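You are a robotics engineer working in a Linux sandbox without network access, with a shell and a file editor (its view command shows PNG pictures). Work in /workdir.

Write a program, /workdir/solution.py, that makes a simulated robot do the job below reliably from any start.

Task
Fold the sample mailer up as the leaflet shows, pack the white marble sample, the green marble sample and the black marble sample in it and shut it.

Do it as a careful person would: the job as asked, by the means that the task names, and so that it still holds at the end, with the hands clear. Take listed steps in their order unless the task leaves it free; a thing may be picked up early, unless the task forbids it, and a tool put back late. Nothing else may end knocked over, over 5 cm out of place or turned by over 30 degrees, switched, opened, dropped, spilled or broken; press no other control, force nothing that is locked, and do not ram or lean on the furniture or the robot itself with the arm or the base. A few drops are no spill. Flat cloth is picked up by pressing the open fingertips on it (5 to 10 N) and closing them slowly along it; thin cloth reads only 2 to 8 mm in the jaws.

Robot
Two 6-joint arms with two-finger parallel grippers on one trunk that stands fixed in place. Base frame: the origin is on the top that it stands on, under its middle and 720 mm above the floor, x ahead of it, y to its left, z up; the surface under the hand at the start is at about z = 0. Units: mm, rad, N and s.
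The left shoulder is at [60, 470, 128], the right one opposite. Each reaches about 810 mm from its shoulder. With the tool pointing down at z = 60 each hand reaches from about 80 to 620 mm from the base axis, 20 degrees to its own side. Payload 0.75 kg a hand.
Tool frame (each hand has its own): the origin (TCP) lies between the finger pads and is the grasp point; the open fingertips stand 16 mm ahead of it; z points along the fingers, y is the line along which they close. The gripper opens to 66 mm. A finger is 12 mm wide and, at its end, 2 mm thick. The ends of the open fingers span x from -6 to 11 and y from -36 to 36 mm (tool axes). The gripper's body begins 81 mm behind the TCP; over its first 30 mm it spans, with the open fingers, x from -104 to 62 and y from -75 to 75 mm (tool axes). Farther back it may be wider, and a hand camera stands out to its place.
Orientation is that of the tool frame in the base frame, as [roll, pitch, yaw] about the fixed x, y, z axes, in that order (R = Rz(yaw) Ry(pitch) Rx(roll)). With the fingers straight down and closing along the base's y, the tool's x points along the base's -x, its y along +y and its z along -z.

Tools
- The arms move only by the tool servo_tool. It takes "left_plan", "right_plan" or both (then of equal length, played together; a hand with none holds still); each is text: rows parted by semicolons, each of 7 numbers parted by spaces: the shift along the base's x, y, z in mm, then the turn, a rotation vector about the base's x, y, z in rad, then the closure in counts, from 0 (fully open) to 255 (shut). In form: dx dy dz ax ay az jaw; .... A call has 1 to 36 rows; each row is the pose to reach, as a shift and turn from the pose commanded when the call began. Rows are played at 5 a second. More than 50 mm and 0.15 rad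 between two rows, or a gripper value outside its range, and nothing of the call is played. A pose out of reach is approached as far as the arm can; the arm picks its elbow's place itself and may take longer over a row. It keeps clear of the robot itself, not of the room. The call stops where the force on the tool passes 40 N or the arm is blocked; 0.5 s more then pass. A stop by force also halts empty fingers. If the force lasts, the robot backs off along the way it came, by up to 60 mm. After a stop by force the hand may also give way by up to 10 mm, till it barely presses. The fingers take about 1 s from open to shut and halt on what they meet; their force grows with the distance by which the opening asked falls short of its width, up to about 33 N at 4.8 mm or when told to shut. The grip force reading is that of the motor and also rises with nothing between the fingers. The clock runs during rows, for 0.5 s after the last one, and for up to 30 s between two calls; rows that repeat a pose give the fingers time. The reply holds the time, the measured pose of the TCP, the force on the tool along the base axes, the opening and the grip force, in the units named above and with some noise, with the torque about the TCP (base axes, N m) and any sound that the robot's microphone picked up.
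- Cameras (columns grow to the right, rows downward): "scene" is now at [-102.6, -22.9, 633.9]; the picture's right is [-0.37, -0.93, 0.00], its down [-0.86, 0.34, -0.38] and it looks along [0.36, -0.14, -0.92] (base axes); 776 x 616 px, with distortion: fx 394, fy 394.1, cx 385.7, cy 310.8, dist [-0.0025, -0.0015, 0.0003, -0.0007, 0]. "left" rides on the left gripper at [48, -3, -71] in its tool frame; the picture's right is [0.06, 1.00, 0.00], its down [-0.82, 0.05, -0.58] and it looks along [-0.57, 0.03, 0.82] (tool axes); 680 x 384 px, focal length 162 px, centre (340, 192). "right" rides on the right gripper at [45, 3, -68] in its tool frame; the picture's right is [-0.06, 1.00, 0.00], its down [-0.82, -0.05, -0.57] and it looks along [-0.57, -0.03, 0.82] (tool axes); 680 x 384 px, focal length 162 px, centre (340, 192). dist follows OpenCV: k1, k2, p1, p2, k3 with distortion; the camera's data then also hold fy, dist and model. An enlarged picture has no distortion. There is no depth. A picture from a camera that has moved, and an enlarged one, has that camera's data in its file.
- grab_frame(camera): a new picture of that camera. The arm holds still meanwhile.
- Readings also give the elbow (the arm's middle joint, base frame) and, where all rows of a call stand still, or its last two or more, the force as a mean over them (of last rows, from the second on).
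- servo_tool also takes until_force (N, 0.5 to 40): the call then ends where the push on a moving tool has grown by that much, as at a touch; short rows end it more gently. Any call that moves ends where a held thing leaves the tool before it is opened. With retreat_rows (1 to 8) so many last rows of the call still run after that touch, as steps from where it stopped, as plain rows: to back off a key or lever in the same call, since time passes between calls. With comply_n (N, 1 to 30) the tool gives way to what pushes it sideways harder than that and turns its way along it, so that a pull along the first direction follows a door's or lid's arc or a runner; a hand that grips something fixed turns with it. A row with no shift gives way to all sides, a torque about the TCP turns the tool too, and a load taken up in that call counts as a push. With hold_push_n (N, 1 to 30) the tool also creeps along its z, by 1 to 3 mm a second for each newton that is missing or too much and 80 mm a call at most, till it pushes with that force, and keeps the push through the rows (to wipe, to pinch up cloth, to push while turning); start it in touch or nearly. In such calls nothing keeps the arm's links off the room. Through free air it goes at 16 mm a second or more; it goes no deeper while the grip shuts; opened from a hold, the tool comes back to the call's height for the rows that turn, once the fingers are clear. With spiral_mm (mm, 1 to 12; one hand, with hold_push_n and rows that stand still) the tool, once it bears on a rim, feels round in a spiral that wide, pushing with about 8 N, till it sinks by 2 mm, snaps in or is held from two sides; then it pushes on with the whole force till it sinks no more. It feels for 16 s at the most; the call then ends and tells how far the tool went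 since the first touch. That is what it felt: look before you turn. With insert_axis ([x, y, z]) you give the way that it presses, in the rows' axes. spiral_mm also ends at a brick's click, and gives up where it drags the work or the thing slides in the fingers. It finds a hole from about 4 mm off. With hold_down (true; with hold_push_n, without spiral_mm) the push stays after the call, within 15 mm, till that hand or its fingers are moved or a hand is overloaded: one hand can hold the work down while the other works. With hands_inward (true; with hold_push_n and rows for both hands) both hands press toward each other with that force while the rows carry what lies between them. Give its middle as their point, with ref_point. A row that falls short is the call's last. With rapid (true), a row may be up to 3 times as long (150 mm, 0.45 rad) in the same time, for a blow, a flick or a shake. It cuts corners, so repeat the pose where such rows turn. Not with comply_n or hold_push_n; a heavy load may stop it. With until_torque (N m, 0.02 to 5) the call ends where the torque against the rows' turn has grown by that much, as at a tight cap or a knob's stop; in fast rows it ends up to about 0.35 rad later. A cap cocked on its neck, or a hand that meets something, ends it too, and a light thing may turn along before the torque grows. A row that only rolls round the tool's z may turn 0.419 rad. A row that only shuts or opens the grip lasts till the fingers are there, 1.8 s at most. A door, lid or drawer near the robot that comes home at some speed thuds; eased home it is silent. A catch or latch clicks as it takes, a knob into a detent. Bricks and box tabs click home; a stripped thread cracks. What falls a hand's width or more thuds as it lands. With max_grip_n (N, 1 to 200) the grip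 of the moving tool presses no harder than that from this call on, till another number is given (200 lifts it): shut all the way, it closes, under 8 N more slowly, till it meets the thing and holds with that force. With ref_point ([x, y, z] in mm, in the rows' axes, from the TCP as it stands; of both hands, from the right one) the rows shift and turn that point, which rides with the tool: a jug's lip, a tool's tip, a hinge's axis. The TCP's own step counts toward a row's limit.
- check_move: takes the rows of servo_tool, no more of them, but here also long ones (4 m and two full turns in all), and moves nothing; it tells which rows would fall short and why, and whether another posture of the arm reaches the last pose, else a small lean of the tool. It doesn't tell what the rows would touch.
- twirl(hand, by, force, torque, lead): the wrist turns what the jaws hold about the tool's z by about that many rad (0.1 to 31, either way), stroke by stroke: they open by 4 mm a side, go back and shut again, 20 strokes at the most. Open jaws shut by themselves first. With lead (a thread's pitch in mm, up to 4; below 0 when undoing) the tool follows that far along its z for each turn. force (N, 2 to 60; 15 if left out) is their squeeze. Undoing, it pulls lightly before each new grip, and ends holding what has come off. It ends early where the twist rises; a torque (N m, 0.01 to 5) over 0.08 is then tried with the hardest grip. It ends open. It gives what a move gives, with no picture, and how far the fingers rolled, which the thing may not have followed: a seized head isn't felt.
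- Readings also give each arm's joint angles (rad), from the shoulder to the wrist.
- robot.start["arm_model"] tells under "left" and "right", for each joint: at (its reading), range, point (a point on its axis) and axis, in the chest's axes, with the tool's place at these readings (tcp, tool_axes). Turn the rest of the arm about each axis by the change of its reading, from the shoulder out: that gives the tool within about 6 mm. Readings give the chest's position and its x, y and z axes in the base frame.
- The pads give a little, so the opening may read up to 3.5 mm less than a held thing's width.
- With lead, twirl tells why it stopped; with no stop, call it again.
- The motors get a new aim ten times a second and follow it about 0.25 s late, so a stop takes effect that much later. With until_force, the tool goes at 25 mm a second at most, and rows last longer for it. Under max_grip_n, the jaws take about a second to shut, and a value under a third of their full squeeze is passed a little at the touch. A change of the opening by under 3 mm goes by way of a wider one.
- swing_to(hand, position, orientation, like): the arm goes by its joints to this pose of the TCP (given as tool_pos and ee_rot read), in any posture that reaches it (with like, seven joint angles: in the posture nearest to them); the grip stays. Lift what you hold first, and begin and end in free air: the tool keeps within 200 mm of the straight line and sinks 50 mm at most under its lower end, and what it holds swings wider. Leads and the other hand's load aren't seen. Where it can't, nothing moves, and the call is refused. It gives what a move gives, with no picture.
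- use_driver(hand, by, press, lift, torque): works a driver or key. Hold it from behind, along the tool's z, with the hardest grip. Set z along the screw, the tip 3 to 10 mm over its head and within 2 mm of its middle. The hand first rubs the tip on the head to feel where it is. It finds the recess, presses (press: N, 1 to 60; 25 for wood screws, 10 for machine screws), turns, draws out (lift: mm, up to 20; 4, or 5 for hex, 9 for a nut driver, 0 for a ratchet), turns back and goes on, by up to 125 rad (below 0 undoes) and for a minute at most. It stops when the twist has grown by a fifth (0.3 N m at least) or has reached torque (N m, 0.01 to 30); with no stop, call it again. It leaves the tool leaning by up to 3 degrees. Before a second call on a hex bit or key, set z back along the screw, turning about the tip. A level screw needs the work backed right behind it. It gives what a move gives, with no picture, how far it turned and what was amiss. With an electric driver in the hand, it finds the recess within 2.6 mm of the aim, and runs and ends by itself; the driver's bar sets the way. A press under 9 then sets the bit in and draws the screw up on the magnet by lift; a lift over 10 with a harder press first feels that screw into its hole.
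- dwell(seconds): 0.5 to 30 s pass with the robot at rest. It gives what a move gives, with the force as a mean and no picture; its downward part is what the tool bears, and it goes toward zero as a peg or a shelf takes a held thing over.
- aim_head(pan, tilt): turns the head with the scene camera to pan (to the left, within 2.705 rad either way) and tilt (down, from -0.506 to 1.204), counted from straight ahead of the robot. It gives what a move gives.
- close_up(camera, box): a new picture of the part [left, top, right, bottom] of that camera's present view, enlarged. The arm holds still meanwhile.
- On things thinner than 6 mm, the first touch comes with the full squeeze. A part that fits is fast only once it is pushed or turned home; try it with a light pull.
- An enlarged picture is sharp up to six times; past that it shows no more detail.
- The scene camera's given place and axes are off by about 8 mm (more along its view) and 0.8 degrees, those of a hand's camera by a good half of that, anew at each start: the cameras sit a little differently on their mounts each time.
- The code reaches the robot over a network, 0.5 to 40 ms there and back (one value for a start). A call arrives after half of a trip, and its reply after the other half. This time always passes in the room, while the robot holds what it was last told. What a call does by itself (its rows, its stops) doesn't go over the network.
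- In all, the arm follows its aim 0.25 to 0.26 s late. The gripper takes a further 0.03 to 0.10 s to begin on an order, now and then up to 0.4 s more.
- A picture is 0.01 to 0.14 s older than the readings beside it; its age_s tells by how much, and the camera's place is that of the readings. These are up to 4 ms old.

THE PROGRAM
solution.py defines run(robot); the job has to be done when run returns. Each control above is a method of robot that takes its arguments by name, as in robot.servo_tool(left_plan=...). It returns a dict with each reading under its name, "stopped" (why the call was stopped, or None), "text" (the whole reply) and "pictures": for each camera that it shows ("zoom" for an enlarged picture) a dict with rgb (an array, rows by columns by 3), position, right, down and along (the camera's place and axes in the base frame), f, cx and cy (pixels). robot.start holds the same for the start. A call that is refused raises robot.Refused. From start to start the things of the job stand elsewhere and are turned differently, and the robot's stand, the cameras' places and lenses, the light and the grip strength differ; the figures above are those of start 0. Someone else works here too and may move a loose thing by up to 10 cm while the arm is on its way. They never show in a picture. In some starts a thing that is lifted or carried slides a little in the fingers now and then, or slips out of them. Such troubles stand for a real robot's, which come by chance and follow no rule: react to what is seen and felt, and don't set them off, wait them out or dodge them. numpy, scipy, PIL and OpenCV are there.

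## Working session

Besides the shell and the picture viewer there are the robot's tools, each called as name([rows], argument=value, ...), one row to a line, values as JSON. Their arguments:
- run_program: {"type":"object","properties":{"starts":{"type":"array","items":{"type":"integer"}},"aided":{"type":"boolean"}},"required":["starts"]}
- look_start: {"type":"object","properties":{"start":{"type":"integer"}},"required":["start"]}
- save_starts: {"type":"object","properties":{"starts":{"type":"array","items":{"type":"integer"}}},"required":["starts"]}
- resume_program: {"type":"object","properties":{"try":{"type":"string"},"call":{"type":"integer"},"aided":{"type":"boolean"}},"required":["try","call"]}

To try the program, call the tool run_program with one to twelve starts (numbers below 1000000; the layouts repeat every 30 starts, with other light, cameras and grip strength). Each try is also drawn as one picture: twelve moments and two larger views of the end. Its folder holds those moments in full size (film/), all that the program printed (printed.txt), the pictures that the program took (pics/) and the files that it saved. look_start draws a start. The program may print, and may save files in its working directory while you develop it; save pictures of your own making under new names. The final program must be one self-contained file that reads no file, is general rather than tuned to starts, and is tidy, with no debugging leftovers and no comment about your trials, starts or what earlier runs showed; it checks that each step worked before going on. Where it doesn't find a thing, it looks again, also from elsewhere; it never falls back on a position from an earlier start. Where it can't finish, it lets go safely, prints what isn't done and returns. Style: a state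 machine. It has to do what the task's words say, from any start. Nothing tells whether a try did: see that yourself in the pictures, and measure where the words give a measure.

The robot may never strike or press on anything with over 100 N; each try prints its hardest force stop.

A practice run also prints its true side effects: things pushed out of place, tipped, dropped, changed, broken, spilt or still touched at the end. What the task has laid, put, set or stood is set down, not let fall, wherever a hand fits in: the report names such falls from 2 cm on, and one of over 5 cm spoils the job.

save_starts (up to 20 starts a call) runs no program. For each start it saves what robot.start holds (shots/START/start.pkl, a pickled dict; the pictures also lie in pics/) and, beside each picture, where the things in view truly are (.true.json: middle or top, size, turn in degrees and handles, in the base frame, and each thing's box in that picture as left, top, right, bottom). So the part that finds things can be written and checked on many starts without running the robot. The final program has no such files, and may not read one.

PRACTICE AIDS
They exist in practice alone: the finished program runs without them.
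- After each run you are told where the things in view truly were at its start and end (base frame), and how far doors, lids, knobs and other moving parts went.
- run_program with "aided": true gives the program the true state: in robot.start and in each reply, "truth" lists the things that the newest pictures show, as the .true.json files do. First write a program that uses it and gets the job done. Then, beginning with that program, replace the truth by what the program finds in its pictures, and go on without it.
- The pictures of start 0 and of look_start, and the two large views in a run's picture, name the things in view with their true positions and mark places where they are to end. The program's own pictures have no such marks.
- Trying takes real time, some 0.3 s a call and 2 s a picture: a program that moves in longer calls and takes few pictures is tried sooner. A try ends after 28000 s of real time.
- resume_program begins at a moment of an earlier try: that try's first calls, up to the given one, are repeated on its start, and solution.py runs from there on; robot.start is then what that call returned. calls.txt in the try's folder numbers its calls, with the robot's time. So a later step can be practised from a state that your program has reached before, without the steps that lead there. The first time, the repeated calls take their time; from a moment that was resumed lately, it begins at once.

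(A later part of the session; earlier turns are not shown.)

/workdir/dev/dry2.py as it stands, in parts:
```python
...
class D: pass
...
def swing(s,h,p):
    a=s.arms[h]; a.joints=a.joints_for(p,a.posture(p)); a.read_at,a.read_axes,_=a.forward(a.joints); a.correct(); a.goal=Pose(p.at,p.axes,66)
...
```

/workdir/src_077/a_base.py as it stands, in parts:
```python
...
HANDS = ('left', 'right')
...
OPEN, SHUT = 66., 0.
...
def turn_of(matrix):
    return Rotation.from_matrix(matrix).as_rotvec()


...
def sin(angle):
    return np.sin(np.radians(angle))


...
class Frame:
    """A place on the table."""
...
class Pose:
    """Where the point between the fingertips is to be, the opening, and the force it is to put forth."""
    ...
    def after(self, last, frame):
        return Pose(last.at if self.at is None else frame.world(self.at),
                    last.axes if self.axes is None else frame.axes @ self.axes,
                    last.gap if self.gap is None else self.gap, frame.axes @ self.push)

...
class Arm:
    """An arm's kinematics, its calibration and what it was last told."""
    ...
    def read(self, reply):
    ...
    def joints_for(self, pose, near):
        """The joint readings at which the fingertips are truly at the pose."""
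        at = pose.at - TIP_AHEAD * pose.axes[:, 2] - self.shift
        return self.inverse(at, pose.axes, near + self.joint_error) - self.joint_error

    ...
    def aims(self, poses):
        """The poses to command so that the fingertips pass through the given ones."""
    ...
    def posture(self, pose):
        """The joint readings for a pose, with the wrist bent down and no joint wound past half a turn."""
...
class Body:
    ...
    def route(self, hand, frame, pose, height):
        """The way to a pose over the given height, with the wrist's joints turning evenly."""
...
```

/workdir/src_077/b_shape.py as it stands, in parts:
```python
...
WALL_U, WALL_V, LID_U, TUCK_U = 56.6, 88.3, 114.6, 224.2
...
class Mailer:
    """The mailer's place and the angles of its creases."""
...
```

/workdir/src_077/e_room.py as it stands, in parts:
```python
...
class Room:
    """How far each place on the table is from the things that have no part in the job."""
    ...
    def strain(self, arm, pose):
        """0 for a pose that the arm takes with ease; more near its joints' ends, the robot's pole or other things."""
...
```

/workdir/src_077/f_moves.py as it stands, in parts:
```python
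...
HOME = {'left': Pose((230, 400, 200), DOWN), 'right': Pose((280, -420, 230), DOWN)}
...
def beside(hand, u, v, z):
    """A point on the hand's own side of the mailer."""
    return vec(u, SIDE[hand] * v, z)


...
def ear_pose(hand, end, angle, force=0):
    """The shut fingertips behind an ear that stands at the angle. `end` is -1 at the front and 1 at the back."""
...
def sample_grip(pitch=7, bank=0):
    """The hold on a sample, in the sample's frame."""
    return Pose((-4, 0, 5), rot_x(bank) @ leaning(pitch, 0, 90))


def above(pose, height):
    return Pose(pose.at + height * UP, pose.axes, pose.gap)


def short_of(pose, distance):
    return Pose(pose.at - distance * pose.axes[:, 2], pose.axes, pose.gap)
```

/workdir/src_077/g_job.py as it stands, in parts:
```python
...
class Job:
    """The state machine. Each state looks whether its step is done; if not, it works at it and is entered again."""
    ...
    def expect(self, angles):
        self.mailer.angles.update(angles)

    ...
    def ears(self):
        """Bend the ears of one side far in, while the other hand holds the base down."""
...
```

```bash
cd /workdir/dev; sed -n '520,600p' ../runs/077_start197/calls.txt | tr '\n' ';' | cut -c1-1500; echo; tail -30 ../runs/077_start197/log.txt | cut -c1-250; cat > /tmp/t2.py <<'E'
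import sys
sys.argv=['x']
src=open('/workdir/dev/dry2.py').read().split("for n in [int(a)")[0]
exec(src)
for (x,y) in ((215,0),(200,-31),(195,-30),(215,-30),(235,-30),(195,-20),(195,-10),(195,0),(195,20),(235,20)):
    D.st=pickle.load(open('/workdir/shots/197/start.pkl','rb')); D.leaf=None; D.calls=D.t=0; D.held=None; D.things=[]; D.S={}
    class R: start=D.st; Refused=KeyError
    j=D.job=Job(R); D.state='x'; D.verbose=False
    j.mailer=Mailer(Frame(x,y,0)); j.expect({"back":80,'front':88}); j.side_place=Frame(x,y,0); j.room=1
    j.look_by_hand=lambda *a:None
    for h in HANDS: j.body.swing(h,HOME[h])
    print('==',x,y)
    j.ears(); j.ears()
E
python3 /tmp/t2.py
```

```text
520 853.9 s servo_tool;521 853.9 s close_up;522 860.8 s servo_tool;523 862.1 s servo_tool;524 864.5 s servo_tool;525 865.2 s servo_tool;526 866.1 s servo_tool;527 866.9 s servo_tool;528 867.6 s servo_tool;529 869.0 s servo_tool;530 875.2 s servo_tool;531 875.9 s servo_tool;532 876.7 s servo_tool;533 877.6 s servo_tool;534 878.8 s servo_tool;535 883.1 s servo_tool;536 888.6 s dwell;537 891.6 s servo_tool;538 893.1 s servo_tool;539 893.1 s grab_frame;540 899.4 s servo_tool;541 900.2 s servo_tool;542 901.4 s servo_tool;543 904.9 s servo_tool;544 910.5 s dwell;545 913.5 s servo_tool;546 916.4 s servo_tool;547 922.6 s servo_tool;548 924.2 s servo_tool;

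#209 t0   look (196.8 0.1 37.8) bare 69 
#209 t0 STATE front_wall cpu 19
#210 t0   look (197.0 0.1 37.9) bare 66 f=-0
#210 t0 STATE front_wall cpu 19
#235 t0   look (203.1 3.0 37.1) bare 62 f=4
#235 t0 STATE front_wall cpu 20
#259 t0   look (202.4 3.6 37.0) bare 33 f=34
#260 t0 !! front_wall:1488 
#260 t0 STATE front_wall cpu 21
#278 t0   look (203.1 6.4 36.9) bare 0 f=85
#278 t0 STATE back_wall cpu 22
#279 t0   look (203.1 6.6 36.8) bare 0 b=0
#280 t0 !! lift_back_wall:1526<back_wall:1503 
#280 t0 STATE back_wall cpu 22
#320 t0   look (201.9 -0.6 37.8) bare 0 b=50
#321 t0 !! bend_back_wall:1545<back_wall:1505 
#321 t0 STATE back_wall cpu 23
#341 t0   look (199.8 -1.6 38.2) bare 0 b=83
#341 t0 STATE turn_mailer cpu 24
#342 t0   look (199.9 -2.0 38.2) bare 0 b=83 lfe=-16 lbe=-4 rfe=-17 rbe=-6
#342 t0 STATE turn_mailer cpu 25
#360 t0   look (205.6 -29.7 6.1) bare 0 b=76 lfe=-15 lbe=-7 rfe=-18 rbe=-5
#360 t0 STATE turn_mailer cpu 26
#375 t0   look (201.0 -31.0 1.1) bare 0 b=76 lfe=-17 lbe=-5 rfe=-18 rbe=-3
#375 t0 STATE ears cpu 26
#376 t0   look (200.8 -31.1 1.1) bare 0 b=76 lfe=-17 lbe=-5 rfe=-18 rbe=-4
#377 t0 !! bend_ear:1595<ears:1577 
#398 t0 DESYNC pics/442_zoom.png left
#398 t0 END cpu 27
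#398 t0 []
== 215 0
   x bend_ear 414 l [111. 146.  70.] q  j6 lim 0.11
   x bend_ear 414 r [ 111. -146.   44.] q  j6 lim 0.11
== 200 -31
   x bend_ear 414 l [ 96. 115.  70.] q  j6 lim -0.00
   x ears 404 l [200. 129. 190.] q  j6 lim 0.09
   x bend_ear 414 l [295. 118.  29.] q  j6 lim 0.09
   x bend_ear 414 r [  96. -177.   44.] q  j6 lim 0.03
== 195 -30
   x bend_ear 414 l [ 91. 116.  70.] q  j6 lim -0.03
   x ears 404 l [195. 130. 190.] q  j6 lim 0.07
   x bend_ear 414 l [290. 119.  29.] q  j6 lim 0.07
   x bend_ear 414 r [  91. -176.   70.] q  j6 lim -0.01
== 215 -30
   x bend_ear 414 l [111. 116.  70.] q  j6 lim 0.08
== 235 -30
== 195 -20
   x bend_ear 414 l [ 91. 126.  70.] q  j6 lim -0.02
   x ears 404 l [195. 140. 190.] q  j6 lim 0.09
   x bend_ear 414 l [290. 129.  29.] q  j6 lim 0.09
   x bend_ear 414 r [  91. -166.   44.] q  j6 lim -0.00
== 195 -10
   x bend_ear 414 l [ 91. 136.  70.] q  j6 lim -0.01
   x ears 404 l [195. 150. 190.] q  j6 lim 0.12
   x bend_ear 414 l [290. 139.  29.] q  j6 lim 0.12
   x bend_ear 414 r [  91. -156.   44.] q  j6 lim -0.00
== 195 0
   x bend_ear 414 l [ 91. 146.  70.] q  j6 lim -0.01
   x bend_ear 414 r [  91. -146.   44.] q  j6 lim -0.01
== 195 20
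   x bend_ear 414 l [ 91. 166.  70.] q  j6 lim -0.00
   x bend_ear 414 r [  91. -126.   44.] q  j6 lim -0.02
   x ears 404 r [ 195. -140.  190.] q  j6 lim 0.09
   x bend_ear 414 r [ 290. -129.   29.] q  j6 lim 0.09
== 235 20
```

View /workdir/runs/077_start197/film.png

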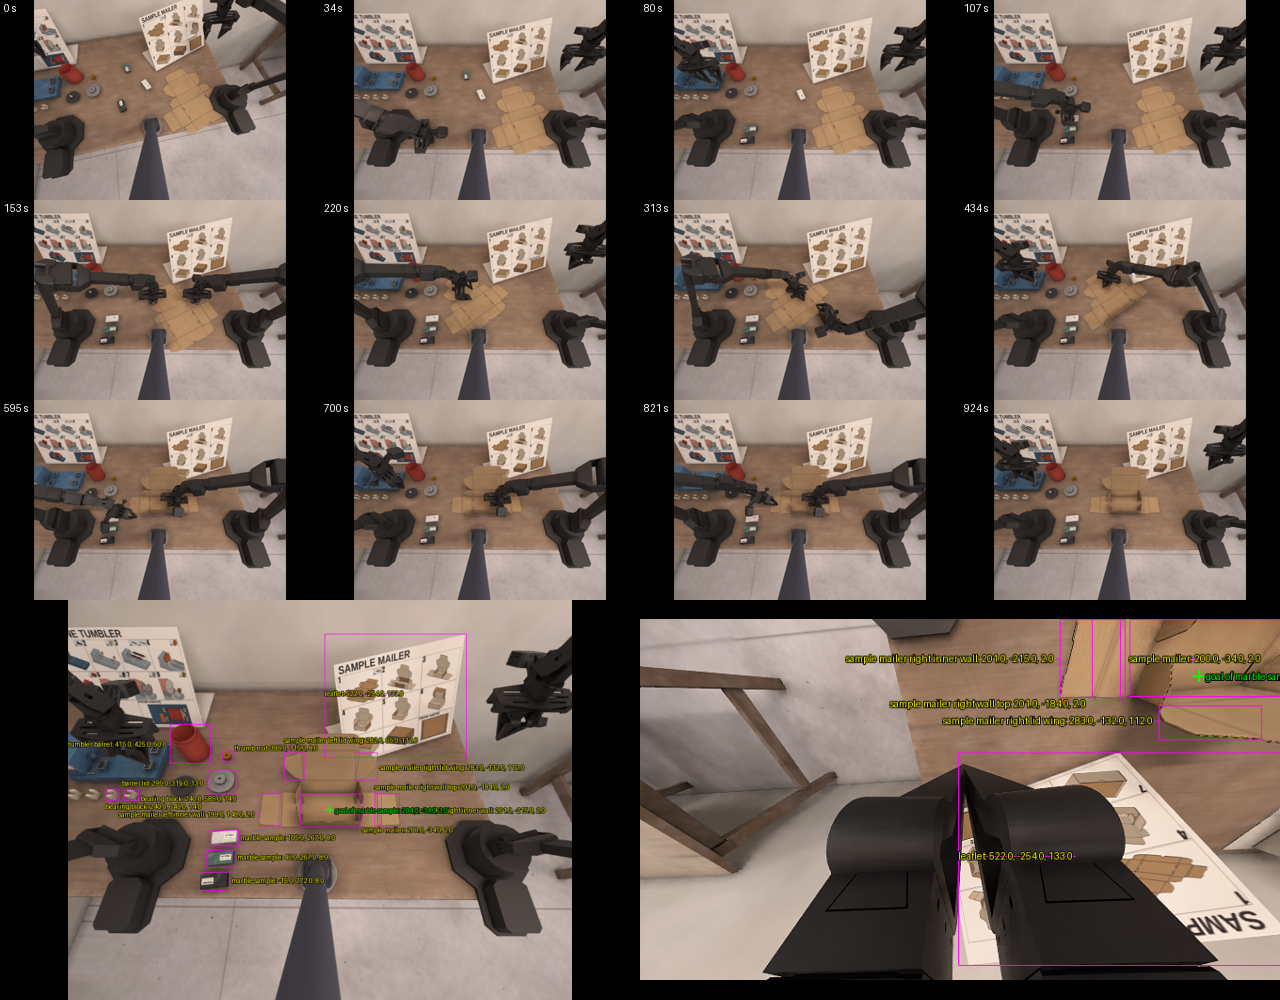

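```bash
cd /workdir/dev; cat > /tmp/t3.py <<'E'
import sys
sys.argv=['x']
src=open('/workdir/dev/dry2.py').read().split("for n in [int(a)")[0]
exec(src)
st=pickle.load(open('/workdir/shots/197/start.pkl','rb'))
np.set_printoptions(precision=3)
for h in HANDS:
    a=Arm(h,st); print(a.range.T, a.points[0])
    for x,y in ((215,0),(195,-30),(195,20),(235,0),(180,-40)):
        for ang in (-30,0,60,140):
            p=ear_pose(h,-1,ang).after(HOME[h],Frame(x,y)); q=a.posture(p); print(h,x,y,ang,q)
E
python3 /tmp/t3.py; cat replay.py; sed -n 1,200p dbg2.py
```

```text
[[-3.054 -1.815  0.035 -3.054 -1.833 -3.054]
 [ 3.054  1.222  3.107  3.054  2.199  3.054]] [ 60. 470.  80.]
left 215 0 -30 [1.161 0.024 2.507 1.647 0.35  2.278]
left 215 0 0 [1.087 0.022 2.509 1.583 0.392 2.282]
left 215 0 60 [0.975 0.092 2.408 1.434 0.46  2.346]
left 215 0 140 [1.069 0.196 2.248 1.366 0.412 2.501]
left 195 -30 -30 [1.277 0.077 2.431 1.693 0.28  2.329]
left 195 -30 0 [1.211 0.07  2.441 1.637 0.32  2.332]
left 195 -30 60 [1.093 0.13  2.351 1.467 0.391 2.413]
left 195 -30 140 [1.166 0.239 2.178 1.341 0.356 2.609]
left 195 20 -30 [ 1.209 -0.044  2.598  1.761  0.326  2.199]
left 195 20 0 [ 1.127 -0.048  2.602  1.677  0.371  2.216]
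left 195 20 60 [0.997 0.024 2.507 1.511 0.444 2.28 ]
left 195 20 140 [1.097 0.131 2.35  1.467 0.389 2.415]
left 235 0 -30 [1.086 0.045 2.477 1.56  0.393 2.306]
left 235 0 0 [1.016 0.047 2.474 1.504 0.434 2.304]
left 235 0 60 [0.915 0.121 2.366 1.37  0.498 2.363]
left 235 0 140 [1.014 0.22  2.21  1.311 0.45  2.516]
left 180 -40 -30 [1.342 0.091 2.41  1.742 0.241 2.333]
left 180 -40 0 [1.278 0.082 2.424 1.685 0.28  2.337]
left 180 -40 60 [1.156 0.136 2.342 1.5   0.353 2.431]
left 180 -40 140 [1.22  0.248 2.163 1.342 0.322 2.65 ]
[[-3.054 -1.815  0.035 -3.054 -1.833 -3.054]
 [ 3.054  1.222  3.107  3.054  2.199  3.054]] [  60. -470.   80.]
right 215 0 -30 [1.161 0.023 2.507 1.645 0.35  2.28 ]
right 215 0 0 [1.087 0.022 2.509 1.582 0.392 2.283]
right 215 0 60 [0.975 0.092 2.408 1.432 0.46  2.347]
right 215 0 140 [1.069 0.196 2.248 1.365 0.412 2.503]
right 195 -30 -30 [ 1.192 -0.07   2.629  1.758  0.336  2.187]
right 195 -30 0 [ 1.106 -0.073  2.633  1.67   0.383  2.205]
right 195 -30 60 [0.973 0.002 2.536 1.508 0.457 2.261]
right 195 -30 140 [1.08  0.11  2.382 1.482 0.398 2.385]
right 195 20 -30 [1.266 0.053 2.465 1.714 0.288 2.297]
right 195 20 0 [1.197 0.047 2.474 1.652 0.329 2.304]
right 195 20 60 [1.077 0.109 2.383 1.481 0.4   2.383]
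right 195 20 140 [1.154 0.217 2.213 1.37  0.361 2.567]
right 235 0 -30 [1.086 0.045 2.476 1.558 0.393 2.308]
right 235 0 0 [1.016 0.047 2.473 1.503 0.434 2.306]
right 235 0 60 [0.915 0.121 2.365 1.369 0.498 2.364]
right 235 0 140 [1.014 0.219 2.209 1.31  0.45  2.518]
right 180 -40 -30 [ 1.246 -0.111  2.679  1.848  0.309  2.141]
right 180 -40 0 [ 1.154 -0.117  2.685  1.74   0.359  2.172]
right 180 -40 60 [ 1.005 -0.042  2.594  1.562  0.439  2.231]
right 180 -40 140 [1.113 0.071 2.439 1.551 0.377 2.339]
"""usage: replay.py run_folder [srcdir] -- feeds a try's pictures to the program on a kinematic stand-in; writes log and marks there."""
import os,sys,pickle,json,glob
folder=os.path.abspath(sys.argv[1]); n=int(folder.split('start')[-1]); os.chdir(folder)
for f in ('log.txt','trace.txt'):
    if os.path.exists(f): os.remove(f)
exec(compile(open('solution.py').read(),'solution.py','exec'))
pics=[f for f in sorted(glob.glob('pics/*.png'),key=lambda f:int(f[5:].split('_')[0])) if not f.startswith('pics/000')]
calls=[int(l.split()[0]) for l in open('calls.txt') if 'close_up' in l or 'grab_frame' in l]
st=pickle.load(open('/workdir/shots/%d/start.pkl'%n,'rb')); mount={}
for h in HANDS:
    a=Arm(h,st); g=View(st['pictures'][h]); mount[h]=(g.at-a.read_at)@a.read_axes,a.read_axes.T@g.axes
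def call(s,control,**k):
    if control not in('grab_frame','close_up'): return {'text':''}
    if not pics: raise StopIteration
    f=pics.pop(0); cam=f.split('_')[1][:-4]; want=k['camera'] if control=='grab_frame' else 'zoom'; Body.n=calls.pop(0)-1
    if cam!=want: log('DESYNC',f,want); raise StopIteration
    p=json.load(open(f[:-4]+'.json')); p['rgb']=cv2.imread(f)[:,:,::-1].copy(); p.setdefault('f',p.get('fx'))
    if cam in HANDS:
        a=s.arms[cam]; g=View(p); a.read_axes=g.axes@mount[cam][1].T; a.read_at=g.at-a.read_axes@mount[cam][0]; a.joints=a.inverse(a.read_at,a.read_axes,a.joints); a.correct()
    return {'pictures':{cam:p},'text':''}
def play(s,rows,options):
    for h,P in rows.items():
        a=s.arms[h]
        for p in P: a.joints=a.joints_for(p,a.joints)
        a.read_at,a.read_axes,_=a.forward(a.joints); a.correct(); a.goal=p; a.gap=p.gap if p.gap>0 else 34; a.force=-p.push; a.unsure=False
    s.heard='click'
def swing(s,h,p):
    a=s.arms[h]; a.joints=a.joints_for(p,a.posture(p)); a.read_at,a.read_axes,_=a.forward(a.joints); a.correct(); a.goal=Pose(p.at,p.axes,66)
Body.call=call; Body.play=play; Body.swing=swing; Body.settle=Body.touch_down=lambda s,*h,**k:None; Job.check_pinch=Job.check_hold=lambda *a:None
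exec(compile(open('/workdir/dev/dbg2.py').read(),'dbg2.py','exec'))
class R: start=st; Refused=KeyError
run(R)


# ---- dev only
import pickle, json, time, os, sys, glob, traceback
np.set_printoptions(precision=1, suppress=True, linewidth=220)
_log = open('log.txt', 'a')
Body.n = 0; Body.truth = None; Body.t = 0
def log(*a): print('#%d t%.0f' % (Body.n, Body.t), *a, file=_log, flush=True)
def where():
    f = sys._getframe(2); out = []
    while f:
        if isinstance(f.f_locals.get('self'), Job) and f.f_code.co_name not in ('move', 'travel', 'run', '<lambda>', 'go_home'): out.append('%s:%d' % (f.f_code.co_name, f.f_lineno))
        f = f.f_back
    return '<'.join(out)
_call = Body.call; _seen = {}
_trace = open('trace.txt', 'a')
def _c(s, control, **k):
    r = _call(s, control, **k); Body.n += 1; Body.t = r.get('time_s', Body.t)
    if r.get('truth'):
        Body.truth = r['truth']
        for t in Body.truth:
            if 'mailer' in t['name'] or 'marble' in t['name']: continue
            c = vec(*t['centre']); L = _seen.setdefault(t['name'], []); k = [i for i, o in enumerate(L) if norm(o - c) < 45]
            if not k: L.append(c)
            elif norm(L[k[0]] - c) > 1.5: log('MOVED', t['name'], L[k[0]], c); L[k[0]] = c
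    if control in ('servo_tool', 'swing_to', 'dwell'):
        odd = [l for l in r['text'].split('\n') if not l.startswith(('time_s', 'left_', 'right_', 'left joints', 'right joints', 'chest', 'head', 'stops so far'))]
        if odd: log('!!', where(), ' | '.join(odd)[:230])
    else:
        print('#%d t%.0f %s %s' % (Body.n, Body.t, where(), control), file=_trace, flush=True)
    return r
Body.call = _c
_play = Body.play
def _p(s, rows, *a):
    try: _play(s, rows, *a)
    finally:
        F = Job.it.mailer.frame if Job.it.mailer else Frame()
        print('#%d t%.0f %s' % (Body.n, Body.t, where()), *['| %s %s e%s F%s g%.1f' % (h[0], F.local(x.goal.at), (x.at - x.goal.at) @ F.axes, (x.force @ F.axes).round(), x.gap) for h, x in s.arms.items() if h in rows], file=_trace, flush=True)
Body.play = _p
def short(name): return ''.join(w[0] for w in name.split())
def true_angles():
    return {''.join(w[0] for w in t['name'].split()[2:]): t['now'] for t in Body.truth or [] if 'now' in t and 'mailer' in t['name']}
def true_box():
    M = [t for t in Body.truth or [] if t['name'] == 'sample mailer']
    return Frame(*M[0]['centre'][:2], M[0]['yaw'] + 90) if M else None
def fr(f): return '(%.1f %.1f %.1f)' % (f.x, f.y, wrap(f.yaw)) if f else '-'
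def true_samples():
    M = true_box(); return [(fr(Frame(*t['centre'][:2], t['yaw'])), t['centre'][2], t.get('tilt'), M and tuple(M.local(t['centre'])[:2].round())) for t in Body.truth or [] if t['name'] == 'marble sample']
def tell_truth():
    if Body.truth: log('     true', fr(true_box()), ' '.join('%s=%.0f' % kv for kv in sorted(true_angles().items()) if abs(kv[1]) > .5))
_fit = fit_mailer
def fit_mailer(chart, mailer, creases, *a):
    m, bare = _fit(chart, mailer, creases, *a)
    log('  look', fr(m.frame), 'bare %.0f' % bare, ' '.join('%s=%.0f' % (short(k), m.angles[k]) for k in creases)); tell_truth()
    return m, bare
_find = find_samples
def find_samples(chart, *a):
    r = _find(chart, *a); log('  samples', *['%s %.2f %s' % (c, f, fr(p)) for f, c, p in r if f > .55])
    if Body.truth: log('     true', *[x[0] for x in true_samples()])
    return r
_cal = calibrate
def calibrate(arm, S):
    m = _cal(arm, S)
    if len(S) >= 6: log('  cal', arm.hand, len(S), 'miss %.2f' % m, arm.joint_error * 1e3, arm.shift)
    return m
_finit = Failed.__init__
def _fi(s, *a): _finit(s, *a); log('FAILED', where(), *a)
Failed.__init__ = _fi
KINDS = ('Job', 'Body', 'Arm', 'Pose', 'Frame', 'View', 'Mailer', 'Room', 'Eyes')
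def _plain(o):
    if type(o).__name__ in KINDS: return ('@', type(o).__name__, _plain({k: v for k, v in o.__dict__.items() if k not in ('robot', 'states') and not (type(o).__name__ == 'Eyes' and k == 'body') and not (type(o).__name__ == 'Job' and k == 'arms')}))
    if isinstance(o, dict): return {k: _plain(v) for k, v in o.items()}
    if isinstance(o, list): return [_plain(v) for v in o]
    if isinstance(o, tuple): return tuple(_plain(v) for v in o)
    return o
def _rich(o):
    if isinstance(o, tuple) and len(o) == 3 and isinstance(o[0], str) and o[0] == '@':
        x = object.__new__(globals()[o[1]]); x.__dict__.update(_rich(o[2])); return x
    if isinstance(o, dict): return {k: _rich(v) for k, v in o.items()}
    if isinstance(o, list): return [_rich(v) for v in o]
    if isinstance(o, tuple): return tuple(_rich(v) for v in o)
    return o
def snap(job, half=125, at=(20, 0, 40)):
    b = job.body; u, v = job.eyes.view.pixels(job.mailer.frame.world(at)); hh = half * 616 / 776
    u = min(max(u, half), 775 - half); v = min(max(v, hh), 615 - hh)
    p = b.call('close_up', camera='scene', box=[int(u - half), int(v - hh), int(u + half), int(v + hh)])['pictures']['zoom']
    cv2.imwrite('z%03d.png' % Body.n, p['rgb'][:, :, ::-1]); tell_truth()
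RESWING = False; TRIES = None; RESUME = None; STOP = None; SNAPS = []; WATCH = {}
_move = Job.move
def _m(s, **k):
    _move(s, **k); name = sys._getframe(1).f_code.co_name
    if name in WATCH:
        A = {}
        for cam in WATCH[name][0]:
            if cam == 'zoom':
                u, v = s.eyes.view.pixels(s.mailer.frame.world((10, 0, 40))); p = s.body.call('close_up', camera='scene', box=[int(u - 110), int(v - 87), int(u + 110), int(v + 87)])['pictures']['zoom']
            else: p = s.body.picture(cam)
            A.update(true_angles())
        log('   w', name, sys._getframe(1).f_lineno, ' '.join('%s=%.0f' % (n, A[n]) for n in WATCH[name][1].split() if n in A), *['| %s F%s g%.1f' % (h[0], (x.force @ s.mailer.frame.axes).round(), x.gap) for h, x in s.arms.items() if h in k])
Job.move = _m
_wait = Body.wait
def _w(s, t):
    _wait(s, t)
    if 'wait' in WATCH:
        A = {}
        for cam in HANDS: s.picture(cam); A.update(true_angles())
        log('   wait', where(), ' '.join('%s=%.0f' % kv for kv in A.items() if abs(kv[1]) > 20))
Body.wait = _w
def _wrap(job, state):
    def entered():
        if state.__name__ == STOP: raise StopIteration
        log('STATE', state.__name__, 'cpu %.0f' % time.process_time())
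        pickle.dump((state.__name__, _plain(job)), open('mark_%d.pkl' % Body.n, 'wb'))
        return state()
    entered.__name__ = state.__name__
    return entered
def _snapped(name):
    f = getattr(Job, name)
    def g(s, *a, **k):
        r = f(s, *a, **k); log('  after', name); snap(s); return r
    setattr(Job, name, g)
def run(robot):
    for name in SNAPS: _snapped(name)
    if RESUME:
        folder = glob.glob('/workdir/runs/%s*' % RESUME[0])[0]; Body.n = RESUME[1]
        name, old = pickle.load(open(folder + '/mark_%d.pkl' % Body.n, 'rb')); old = _rich(old)
        class R: start = pickle.load(open('/workdir/shots/29/start.pkl', 'rb'))
        job = Job(R); job.__dict__.update(old.__dict__); job.body.robot = robot; job.eyes.body = job.body; job.arms = job.body.arms
        if RESWING:
            for h in HANDS: job.body.swing(h, HOME[h])
        job.states = job.states[[s[0].__name__ for s in job.states].index(name):]
    else: job = Job(robot)
    Job.it = job
    job.states = [(_wrap(job, s[0]), s[1] if TRIES is None else TRIES, s[2]) for s in job.states]
    try: job.run()
    except StopIteration: pass
    except Exception: log(traceback.format_exc()); raise
    log('END', 'cpu %.0f' % time.process_time()); tell_truth(); log(true_samples())
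_ga = Eyes.grey_area
def _g(s, c):
    a = _ga(s, c); log('  grey %.0f' % a); return a
Eyes.grey_area = _g
```

```bash
cd /workdir/dev; cat > /tmp/t4.py <<'E'
import sys
sys.argv=['x']
src=open('/workdir/dev/dry2.py').read().split("for n in [int(a)")[0]
exec(src)
np.set_printoptions(precision=2,suppress=True)
D.st=pickle.load(open('/workdir/shots/197/start.pkl','rb')); D.leaf=None; D.calls=D.t=0; D.held=None; D.things=[]; D.S={}
class R: start=D.st; Refused=KeyError
j=D.job=Job(R); D.state='x'; D.verbose=False
j.mailer=Mailer(Frame(200,-31,0))
for h in HANDS: j.body.swing(h,HOME[h])
a=j.arms['left']; print(a.joints)
start=ear_pose('left',-1,-30); start.at[0]=-1*(WALL_U+19-56*sin(-30))
P=Pose(start.at+beside('left',0,35,0),start.axes,SHUT)
q=a.joints
for p in j.body.route('left',j.mailer.frame,P,70):
    p=p.after(a.goal,Frame()); q=a.joints_for(p,q); a.goal=p; print(p.at,q)
print(a.posture(P.after(a.goal,j.mailer.frame)))
E
python3 /tmp/t4.py; grep -n "out of reach" -r ../runs/*/log.txt | cut -c1-330 | tail -8
```

```text
[ 0.39 -0.59  2.14  0.    1.59  0.39]
[230. 400. 200.] [ 0.39 -0.59  2.14  0.    1.59  0.39]
[207.73 352.49 178.33] [ 0.47 -0.64  2.26  0.17  1.45  0.77]
[185.47 304.99 156.67] [ 0.57 -0.65  2.37  0.35  1.28  1.18]
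[163.2  257.48 135.  ] [ 0.71 -0.61  2.47  0.52  1.07  1.62]
[140.93 209.98 113.33] [ 0.89 -0.51  2.54  0.69  0.82  2.08]
[118.67 162.47  91.67] [ 1.1  -0.37  2.56  0.88  0.55  2.54]
[ 96.4  114.96  70.  ] [ 1.32 -0.2   2.5   1.02  0.3   3.06]
[ 96.4  114.96  18.  ] [ 1.32 -0.02  2.57  1.87  0.27  2.18]
[ 1.32 -0.02  2.57  1.87  0.27  2.18]
../runs/066_start142/log.txt:70:#160 t186 !! set_down:1350<park:1382<clear_table:1413 left hand out of reach, approached as far as the arm can: row 1 (row 1: the arm would meet the robot's body; short by 11.0 mm and 0.0 rad)
../runs/066_start142/log.txt:71:#161 t187 !! set_down:1350<park:1382<clear_table:1413 left hand out of reach, approached as far as the arm can: row 1 (row 1: the arm would meet the robot's body; short by 14.0 mm and 0.0 rad)
../runs/066_start142/log.txt:72:#162 t188 !! set_down:1350<park:1382<clear_table:1413 left hand out of reach, approached as far as the arm can: row 1 (row 1: the arm would meet the robot's body; short by 15.0 mm and 0.0 rad)
../runs/066_start142/log.txt:73:#163 t188 !! set_down:1350<park:1382<clear_table:1413 left hand out of reach, approached as far as the arm can: row 1 (row 1: the arm would meet the robot's body; short by 20.0 mm and 0.0 rad)
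../runs/066_start142/log.txt:82:#198 t231 !! set_down:1347<park:1382<clear_table:1413 left hand out of reach, approached as far as the arm can: row 2 (row 2: the arm would meet the robot's body; short by 4.0 mm and 0.0 rad)
../runs/066_start142/log.txt:83:#199 t232 !! set_down:1348<park:1382<clear_table:1413 left hand out of reach, approached as far as the arm can: row 1 (row 1: the arm would meet the robot's body; short by 3.0 mm and 0.0 rad)
../runs/066_start142/log.txt:84:#200 t232 !! set_down:1348<park:1382<clear_table:1413 left hand out of reach, approached as far as the arm can: row 1 (row 1: the arm would meet the robot's body; short by 4.0 mm and 0.017 rad)
../runs/066_start142/log.txt:85:#209 t239 !! set_down:1350<park:1382<clear_table:1413 left hand out of reach, approached as far as the arm can: row 1 (row 1: the arm would meet the robot's body; short by 3.0 mm and 0.0 rad)
```

```bash
cd /workdir/runs/077_start200; ls mark_* | tr '\n' ' '; echo; tail -32 log.txt | cut -c1-220; grep -n -E "close_up|grab_frame|aim_head|swing" calls.txt | tail -42 | cut -d: -f2 | tr '\n' ';'; ls pics | tail -30 | tr '\n' ' '
```

```text
mark_0.pkl mark_117.pkl mark_118.pkl mark_13.pkl mark_141.pkl mark_157.pkl mark_18.pkl mark_196.pkl mark_199.pkl mark_200.pkl mark_201.pkl mark_232.pkl mark_256.pkl mark_273.pkl mark_275.pkl mark_318.pkl mark_338.pkl mark_339.pkl mark_357.pkl mark_373.pkl mark_395.pkl mark_427.pkl mark_437.pkl mark_439.pkl mark_44.pkl mark_465.pkl mark_501.pkl mark_541.pkl mark_548.pkl mark_562.pkl mark_573.pkl mark_584.pkl mark_595.pkl mark_606.pkl mark_617.pkl mark_628.pkl mark_639.pkl mark_650.pkl mark_661.pkl mark_672.pkl mark_68.pkl mark_8.pkl mark_96.pkl 
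#639 t0   samples green 0.95 (121.3 270.0 92.1) black 0.94 (58.3 270.3 91.8) white 0.78 (-1.2 361.0 91.7) black 0.70 (78.3 382.1 1.7)
#639 t0 FAILED pack:1748 the white sample is not to be seen
#639 t0 STATE pack cpu 72
#642 t0   look (209.6 -0.7 1.8) bare 0 b=84
#643 t0   grey 0
#644 t0   samples green 0.95 (119.4 270.7 92.0) black 0.93 (56.6 271.2 92.1) white 0.80 (-2.8 362.2 91.6) black 0.75 (77.5 383.1 1.1)
#647 t0   samples green 0.95 (118.2 272.1 91.6) black 0.94 (55.5 272.6 91.5) white 0.82 (-4.7 363.4 91.8)
#650 t0   samples green 0.95 (121.2 269.8 92.2) black 0.95 (58.2 270.5 92.0) white 0.77 (-1.6 360.7 92.3) black 0.70 (78.3 381.5 0.8) white 0.55 (481.3 -224.9 92.4)
#650 t0 FAILED pack:1748 the white sample is not to be seen
#650 t0 STATE pack cpu 76
#653 t0   look (209.7 -0.7 1.8) bare 0 b=84
#654 t0   grey 0
#655 t0   samples green 0.95 (119.4 270.7 92.2) black 0.93 (56.5 271.2 92.0) white 0.78 (-3.1 362.0 92.3) black 0.71 (76.6 383.1 1.0) white 0.56 (479.3 -223.2 92.3)
#658 t0   samples black 0.95 (55.7 272.6 91.2) green 0.94 (118.3 272.1 91.6) white 0.82 (-4.6 362.9 91.7)
#661 t0   samples green 0.95 (121.3 269.8 91.9) black 0.94 (58.3 270.5 91.9) white 0.77 (-1.4 360.6 91.5) black 0.70 (78.9 381.8 1.1)
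#661 t0 FAILED pack:1748 the white sample is not to be seen
#661 t0 STATE pack cpu 81
#664 t0   look (209.5 -0.7 1.8) bare 0 b=84
#665 t0   grey 0
#666 t0   samples green 0.95 (119.4 270.7 92.2) black 0.93 (56.5 271.1 92.1) white 0.79 (-2.7 361.7 90.6) black 0.72 (74.2 383.1 0.7)
#669 t0   samples green 0.95 (118.2 271.6 91.7) black 0.94 (55.5 272.6 91.3) white 0.82 (-4.7 362.9 91.6)
#672 t0   samples green 0.95 (121.3 269.9 92.5) black 0.94 (58.3 270.3 91.9) white 0.77 (-1.7 360.6 92.5) black 0.69 (76.9 381.7 0.6)
#672 t0 FAILED pack:1748 the white sample is not to be seen
#672 t0 STATE pack cpu 85
#675 t0   look (209.7 -0.8 1.8) bare 0 b=84
#676 t0   grey 0
#677 t0   samples green 0.95 (119.3 270.8 92.4) black 0.92 (56.7 271.1 91.9) white 0.80 (-2.8 361.9 91.5) black 0.75 (75.9 383.2 0.3)
#680 t0   samples green 0.95 (118.3 272.1 91.8) black 0.94 (55.4 272.7 91.4) white 0.81 (-4.6 362.9 91.7)
#683 t0   samples green 0.95 (121.2 269.8 92.5) black 0.95 (58.1 270.3 91.6) white 0.79 (-2.4 360.7 92.7) black 0.75 (77.2 382.0 1.8) white 0.55 (481.4 -224.8 91.8)
#683 t0 FAILED pack:1748 the white sample is not to be seen
#683 t0 END cpu 90
#683 t0 []
642 1012.3 s close_up;643 1013.0 s close_up;644 1013.1 s close_up;645 1015.7 s aim_head;646 1015.7 s grab_frame;647 1015.8 s close_up;648 1018.7 s aim_head;649 1018.7 s grab_frame;650 1018.8 s close_up;651 1021.4 s aim_head;652 1021.4 s grab_frame;653 1021.4 s close_up;654 1022.1 s close_up;655 1022.1 s close_up;656 1024.8 s aim_head;657 1024.8 s grab_frame;658 1024.8 s close_up;659 1027.6 s aim_head;660 1027.7 s grab_frame;661 1027.7 s close_up;662 1030.3 s aim_head;663 1030.4 s grab_frame;664 1030.4 s close_up;665 1031.1 s close_up;666 1031.2 s close_up;667 1033.8 s aim_head;668 1033.8 s grab_frame;669 1033.8 s close_up;670 1036.7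 s aim_head;671 1036.7 s grab_frame;672 1036.7 s close_up;673 1039.3 s aim_head;674 1039.3 s grab_frame;675 1039.3 s close_up;676 1040.0 s close_up;677 1040.1 s close_up;678 1042.6 s aim_head;679 1042.6 s grab_frame;680 1042.7 s close_up;681 1045.4 s aim_head;682 1045.4 s grab_frame;683 1045.5 s close_up;717_zoom.json 717_zoom.png 718_zoom.json 718_zoom.png 719_zoom.json 719_zoom.png 721_scene.json 721_scene.png 722_zoom.json 722_zoom.png 724_scene.json 724_scene.png 725_zoom.json 725_zoom.png 727_scene.json 727_scene.png 728_zoom.json 728_zoom.png 729_zoom.json 729_zoom.png 730_zoom.json 730_zoom.png 732_scene.json 732_scene.png 733_zoom.json 733_zoom.png 735_scene.json 735_scene.png 736_zoom.json 736_zoom.png 
```

View /workdir/runs/077_start200/film.png

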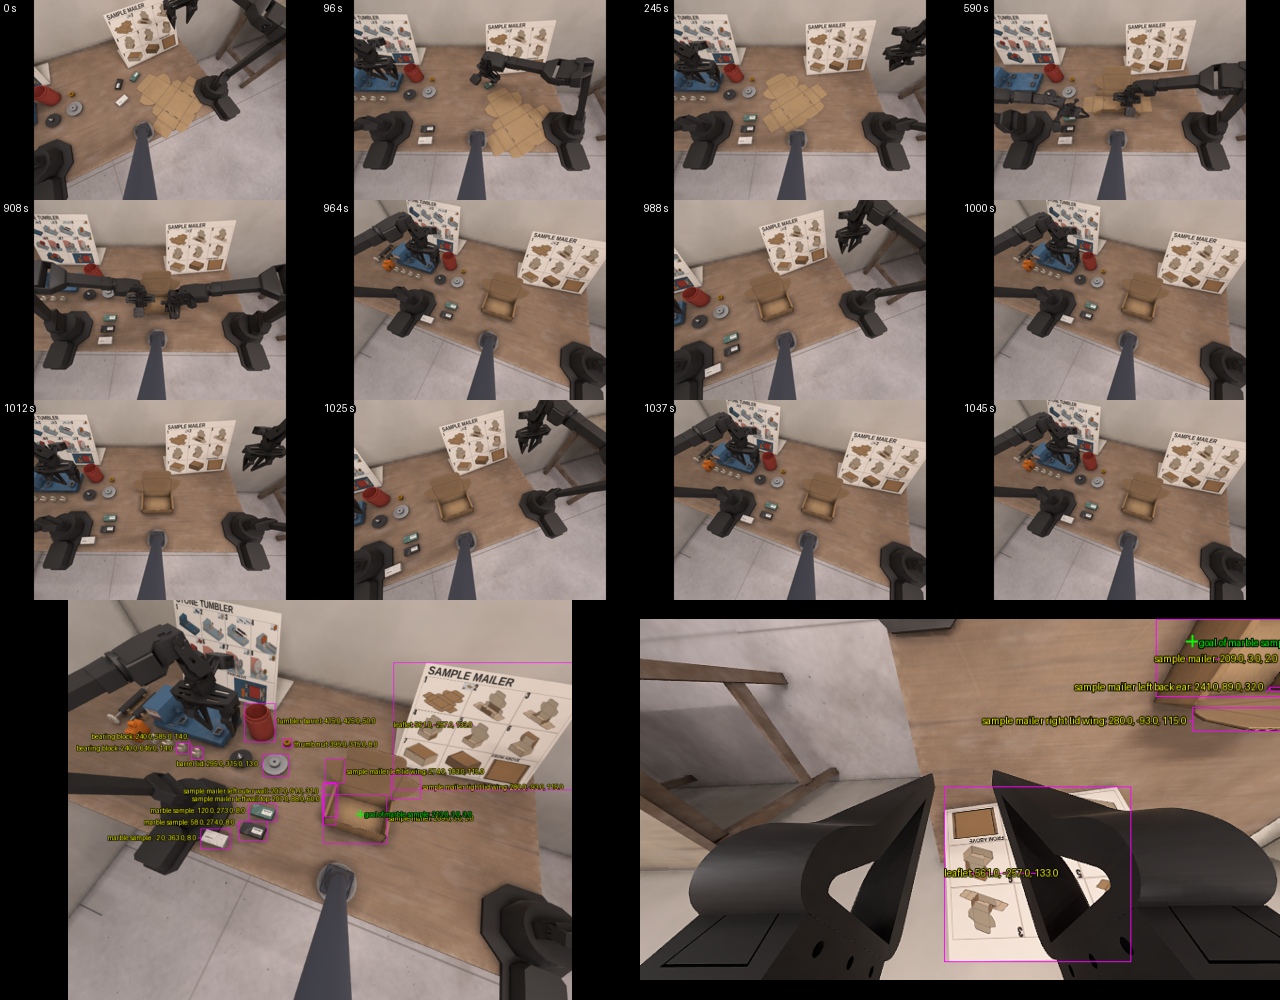

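```bash
cd /workdir; cat > dev/r2.py <<'E'

def run(robot):
    job = Job(robot); b = job.body; out = open('log.txt', 'w')
    for h in HANDS: b.swing(h, HOME[h])
    arm = b.arms['left']; first = True
    for x, y, yaw in ((-2, 362, 92), (52, 350, 90), (112, 362, 90), (52, 325, 90), (52, 290, 90), (-8, 325, 90), (112, 325, 90), (-45, 350, 90), (20, 360, 30), (150, 370, 130), (52, 365, 0)):
        print('==', x, y, yaw, file=out)
        for flip in (0, 180):
            line = []
            for pitch, bank in ((7, 0), (20, 0), (32, 0), (44, 0), (-20, 0), (-32, 0), (-44, 0), (7, 9), (7, -9)):
                frame = Frame(x, y, yaw + flip); grip = sample_grip(pitch, bank); grip.gap = 58
                poses = [p.after(arm.goal, Frame()) for p in b.route('left', frame, short_of(grip, 58), 70)] + [p.after(arm.goal, frame) for p in (above(grip, 26), grip)]
                at, axes = arm.told
                rows = ['%.3f %.3f %.3f %.4f %.4f %.4f 30' % (*(a - at), *turn_of(r @ axes.T)) for a, r in arm.aims(poses)]
                try: r = robot.check_move(left_plan='; '.join(rows)); t = r['text']
                except robot.Refused as e: t = 'REFUSED ' + str(e); r = {}
                if first or (x == -2 and pitch in (7, 32) and not bank): print(list(r), t, file=out)
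                first = False
                line.append('%d/%d:%s(%.0f)' % (pitch, bank, ','.join(re.findall(r'short by ([\d.]+) mm', t)) or ('ref' if 'REFUSED' in t else 'ok'), Room.strain(type('R', (), {'crowding': lambda *a: 0})(), arm, grip.after(HOME['left'], frame))))
            print(flip, *line, file=out)
    out.close()
E
./mk r2.py
```

```text
(no output)
```

run_program(starts=[200])

```text
start 200: the program ran to its end; ended at 9 s after 200 calls; force stops 0; side effects: none; picture: runs/079_start200/film.png
truly, at the start (base frame, mm): sample mailer middle [69.0, -249.0, 2.0], turned -60.0 degrees; marble sample middle [228.0, 51.0, 8.0], turned 114.0 degrees; sample mailer inside top [72.0, -247.0, 3.0], turned -60.0 degrees; marble sample middle [354.0, -76.0, 8.0], turned -54.0 degrees; marble sample middle [344.0, 34.0, 8.0], turned 149.0 degrees; tumbler barrel middle [415.0, 425.0, 50.0], turned -90.0 degrees; thumb nut middle [395.0, 315.0, 8.0], turned 90.0 degrees; barrel lid middle [295.0, 315.0, 13.0], turned -90.0 degrees; tumbler frame middle [365.0, 663.0, 48.0], turned -90.0 degrees; leaflet middle [628.0, 640.0, 133.0], turned -90.0 degrees; sample mailer right lid wing middle [266.0, -250.0, 2.0], turned to 0.0 degrees (shut 90.0, open 0.0); leaflet middle [561.0, -257.0, 133.0], turned -83.0 degrees; sample mailer right back ear middle [196.0, -303.0, 2.0], turned to 0.0 degrees (shut 90.0, open 0.0); sample mailer right inner wall middle [159.0, -407.0, 2.0], turned to 0.0 degrees (shut 90.0, open 0.0); sample mailer right wall top middle [143.0, -379.0, 2.0], turned to 0.0 degrees (shut 90.0, open 0.0); sample mailer right outer wall middle [127.0, -351.0, 2.0], turned to -0.0 degrees (shut 90.0, open 0.0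)
truly, at the end (base frame, mm): sample mailer middle [69.0, -249.0, 2.0], turned -60.0 degrees; marble sample middle [228.0, 51.0, 8.0], turned 114.0 degrees; sample mailer inside top [72.0, -247.0, 3.0], turned -60.0 degrees; marble sample middle [354.0, -76.0, 8.0], turned -54.0 degrees; marble sample middle [344.0, 34.0, 8.0], turned 149.0 degrees; barrel lid middle [295.0, 315.0, 13.0], turned -90.0 degrees; tumbler barrel middle [415.0, 425.0, 50.0], turned -90.0 degrees; sample mailer right inner wall middle [159.0, -407.0, 2.0], turned to 0.0 degrees (shut 90.0, open 0.0); thumb nut middle [395.0, 315.0, 8.0], turned 90.0 degrees; sample mailer right wall top middle [143.0, -379.0, 2.0], turned to 0.0 degrees (shut 90.0, open 0.0); sample mailer right back ear middle [196.0, -303.0, 2.0], turned to 0.0 degrees (shut 90.0, open 0.0); sample mailer right outer wall middle [127.0, -351.0, 2.0], turned to -0.0 degrees (shut 90.0, open 0.0); sample mailer right lid wing middle [266.0, -250.0, 2.0], turned to 0.0 degrees (shut 90.0, open 0.0); sample mailer right front ear middle [50.0, -386.0, 2.0], turned to -0.0 degrees (shut 90.0, open 0.0); sample mailer back wall middle [143.0, -207.0, 2.0], turned to -0.0 degrees (shut 90.0, open 0.0); leaflet middle [561.0, -257.0, 133.0], turned -83.0 degrees
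truly, parts that move: sample mailer right lid wing turns from 90 (shut) to 0 (open) degrees: 0 at the start, 0 to 0 on the way, 0 at the end; sample mailer right back ear turns from 90 (shut) to 0 (open) degrees: 0 at the start, 0 to 0 on the way, 0 at the end; sample mailer right inner wall turns from 90 (shut) to 0 (open) degrees: 0 at the start, 0 to 0 on the way, 0 at the end; sample mailer right wall top turns from 90 (shut) to 0 (open) degrees: 0 at the start, 0 to 0 on the way, 0 at the end; sample mailer right outer wall turns from 90 (shut) to 0 (open) degrees: -0 at the start, -0 to -0 on the way, -0 at the end; sample mailer lid turns from 90 (shut) to 0 (open) degrees: -0 at the start, -0 to -0 on the way, -0 at the end; sample mailer tuck flap turns from 90 (shut) to 0 (open) degrees: -0 at the start, -0 to -0 on the way, -0 at the end; sample mailer right front ear turns from 90 (shut) to 0 (open) degrees: -0 at the start, -0 to -0 on the way, -0 at the end
```

```bash
cd /workdir; cut -c1-900 runs/079_start200/log.txt
```

```text
== -2 362 92
['stopped', 'text', 'left hand would fall short', 'pictures'] left hand would fall short: row 7, 8, 9, 10 (row 7: the arm would meet the robot's body; short by 44.0 mm and 0.244 rad; no clear posture reaches the last pose from here)
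['stopped', 'text', 'left hand would fall short', 'pictures'] left hand would fall short: row 9, 10 (row 9: the arm would meet the robot's body; short by 11.0 mm and 0.0 rad; another posture of the arm reaches the last pose)
0 7/0:44.0(0) 20/0:18.0(0) 32/0:11.0(0) 44/0:6.0(0) -20/0:11.0(25) -32/0:13.0(53) -44/0:15.0(38) 7/9:7.0(0) 7/-9:34.0(0)
['stopped', 'text', 'left hand would fall short', 'pictures'] left hand would fall short: row 5, 6, 7, 8, 9, 10 (row 5: the arm would meet the robot's body; short by 5.0 mm and 0.087 rad; no clear posture reaches the last pose from here)
['stopped', 'text', 'left hand would fall short', 'pictures'] left hand would fall short: row 5, 6, 7, 8, 9, 10 (row 5: the arm would meet the robot's body; short by 22.0 mm and 0.157 rad; no clear posture reaches the last pose from here)
180 7/0:5.0(12) 20/0:31.0(26) 32/0:22.0(35) 44/0:33.0(36) -20/0:10.0(18) -32/0:10.0(30) -44/0:10.0(38) 7/9:5.0(3) 7/-9:9.0(19)
== 52 350 90
0 7/0:ok(0) 20/0:ok(0) 32/0:ok(0) 44/0:ok(0) -20/0:39.0(33) -32/0:18.0(49) -44/0:12.0(59) 7/9:16.0(0) 7/-9:ok(0)
180 7/0:8.0(43) 20/0:6.0(35) 32/0:36.0(50) 44/0:7.0(56) -20/0:11.0(53) -32/0:12.0(55) -44/0:13.0(56) 7/9:10.0(13) 7/-9:29.0(15)
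== 112 362 90
0 7/0:27.0(0) 20/0:23.0(0) 32/0:ok(0) 44/0:ok(0) -20/0:25.0(28) -32/0:9.0(40) -44/0:17.0(44) 7/9:15.0(0) 7/-9:8.0(0)
180 7/0:28.0(14) 20/0:32.0(30) 32/0:12.0(40) 44/0:17.0(42) -20/0:15.0(26) -32/0:6.0(36) -44/0:ok(42) 7/9:7.0(37) 7/-9:14.0(7)
== 52 325 90
0 7/0:ok(0) 20/0:ok(0) 32/0:ok(0) 44/0:ok(0) -20/0:4.0(25) -32/0:37.0(45) -44/0:30.0(63) 7/9:ok(0) 7/-9:ok(0)
180 7/0:9.0(46) 20/0:7.0(33) 32/0:13.0(47) 44/0:34.0(63) -20/0:12.0(54) -32/0:12.0(55) -44/0:14.0(56) 7/9:8.0(4) 7/-9:7.0(6)
== 52 290 90
0 7/0:ok(0) 20/0:ok(0) 32/0:ok(0) 44/0:ok(0) -20/0:20.0(11) -32/0:13.0(34) -44/0:23.0(56) 7/9:ok(0) 7/-9:ok(0)
180 7/0:10.0(49) 20/0:8.0(39) 32/0:6.0(37) 44/0:21.0(59) -20/0:13.0(55) -32/0:13.0(55) -44/0:14.0(56) 7/9:8.0(0) 7/-9:9.0(5)
== -8 325 90
0 7/0:ok(0) 20/0:ok(0) 32/0:ok(0) 44/0:ok(0) -20/0:46.0(15) -32/0:45.0(31) -44/0:13.0(56) 7/9:ok(0) 7/-9:ok(0)
180 7/0:14.0(0) 20/0:11.0(17) 32/0:42.0(33) 44/0:15.0(42) -20/0:14.0(24) -32/0:15.0(33) -44/0:16.0(38) 7/9:13.0(0) 7/-9:11.0(32)
== 112 325 90
0 7/0:ok(0) 20/0:ok(0) 32/0:ok(0) 44/0:ok(0) -20/0:5.0(19) -32/0:17.0(37) -44/0:9.0(49) 7/9:ok(0) 7/-9:ok(0)
180 7/0:26.0(2) 20/0:6.0(21) 32/0:3.0(38) 44/0:12.0(49) -20/0:ok(31) -32/0:ok(38) -44/0:ok(43) 7/9:7.0(54) 7/-9:13.0(0)
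== -45 350 90
0 7/0:50.0(0) 20/0:ok(0) 32/0:ok(0) 44/0:ok(0) -20/0:27.0(9) -32/0:5.0(45) -44/0:28.0(23) 7/9:8.0(0) 7/-9:ok(0)
180 7/0:13.0(0) 20/0:29.0(10) 32/0:28.0(56) 44/0:42.0(22) -20/0:18.0(1) -32/0:18.0(17) -44/0:19.0(26) 7/9:16.0(0) 7/-9:13.0(7)
== 20 360 30
0 7/0:41.0(0) 20/0:49.0(0) 32/0:25.0(0) 44/0:20.0(0) -20/0:7.0(24) -32/0:21.0(31) -44/0:22.0(30) 7/9:32.0(0) 7/-9:6.0(2)
180 7/0:27.0(13) 20/0:35.0(25) 32/0:32.0(30) 44/0:32.0(28) -20/0:47.0(8) -32/0:41.0(24) -44/0:24.0(34) 7/9:42.0(23) 7/-9:34.0(3)
== 150 370 130
0 7/0:ok(0) 20/0:ok(0) 32/0:ok(0) 44/0:ok(0) -20/0:10.0(28) -32/0:30.0(47) -44/0:12.0(63) 7/9:ok(0) 7/-9:ok(0)
180 7/0:8.0(51) 20/0:28.0(42) 32/0:14.0(49) 44/0:22.0(61) -20/0:4.0(55) -32/0:5.0(56) -44/0:5.0(57) 7/9:5.0(10) 7/-9:11.0(9)
== 52 365 0
0 7/0:7.0(7) 20/0:11.0(1) 32/0:5.0(0) 44/0:7.0(0) -20/0:4.0(7) -32/0:26.0(0) -44/0:25.0(15) 7/9:36.0(0) 7/-9:29.0(20)
180 7/0:37.0(9) 20/0:37.0(5) 32/0:30.0(0) 44/0:26.0(0) -20/0:22.0(3) -32/0:27.0(0) -44/0:30.0(17) 7/9:19.0(22) 7/-9:31.0(0)
```

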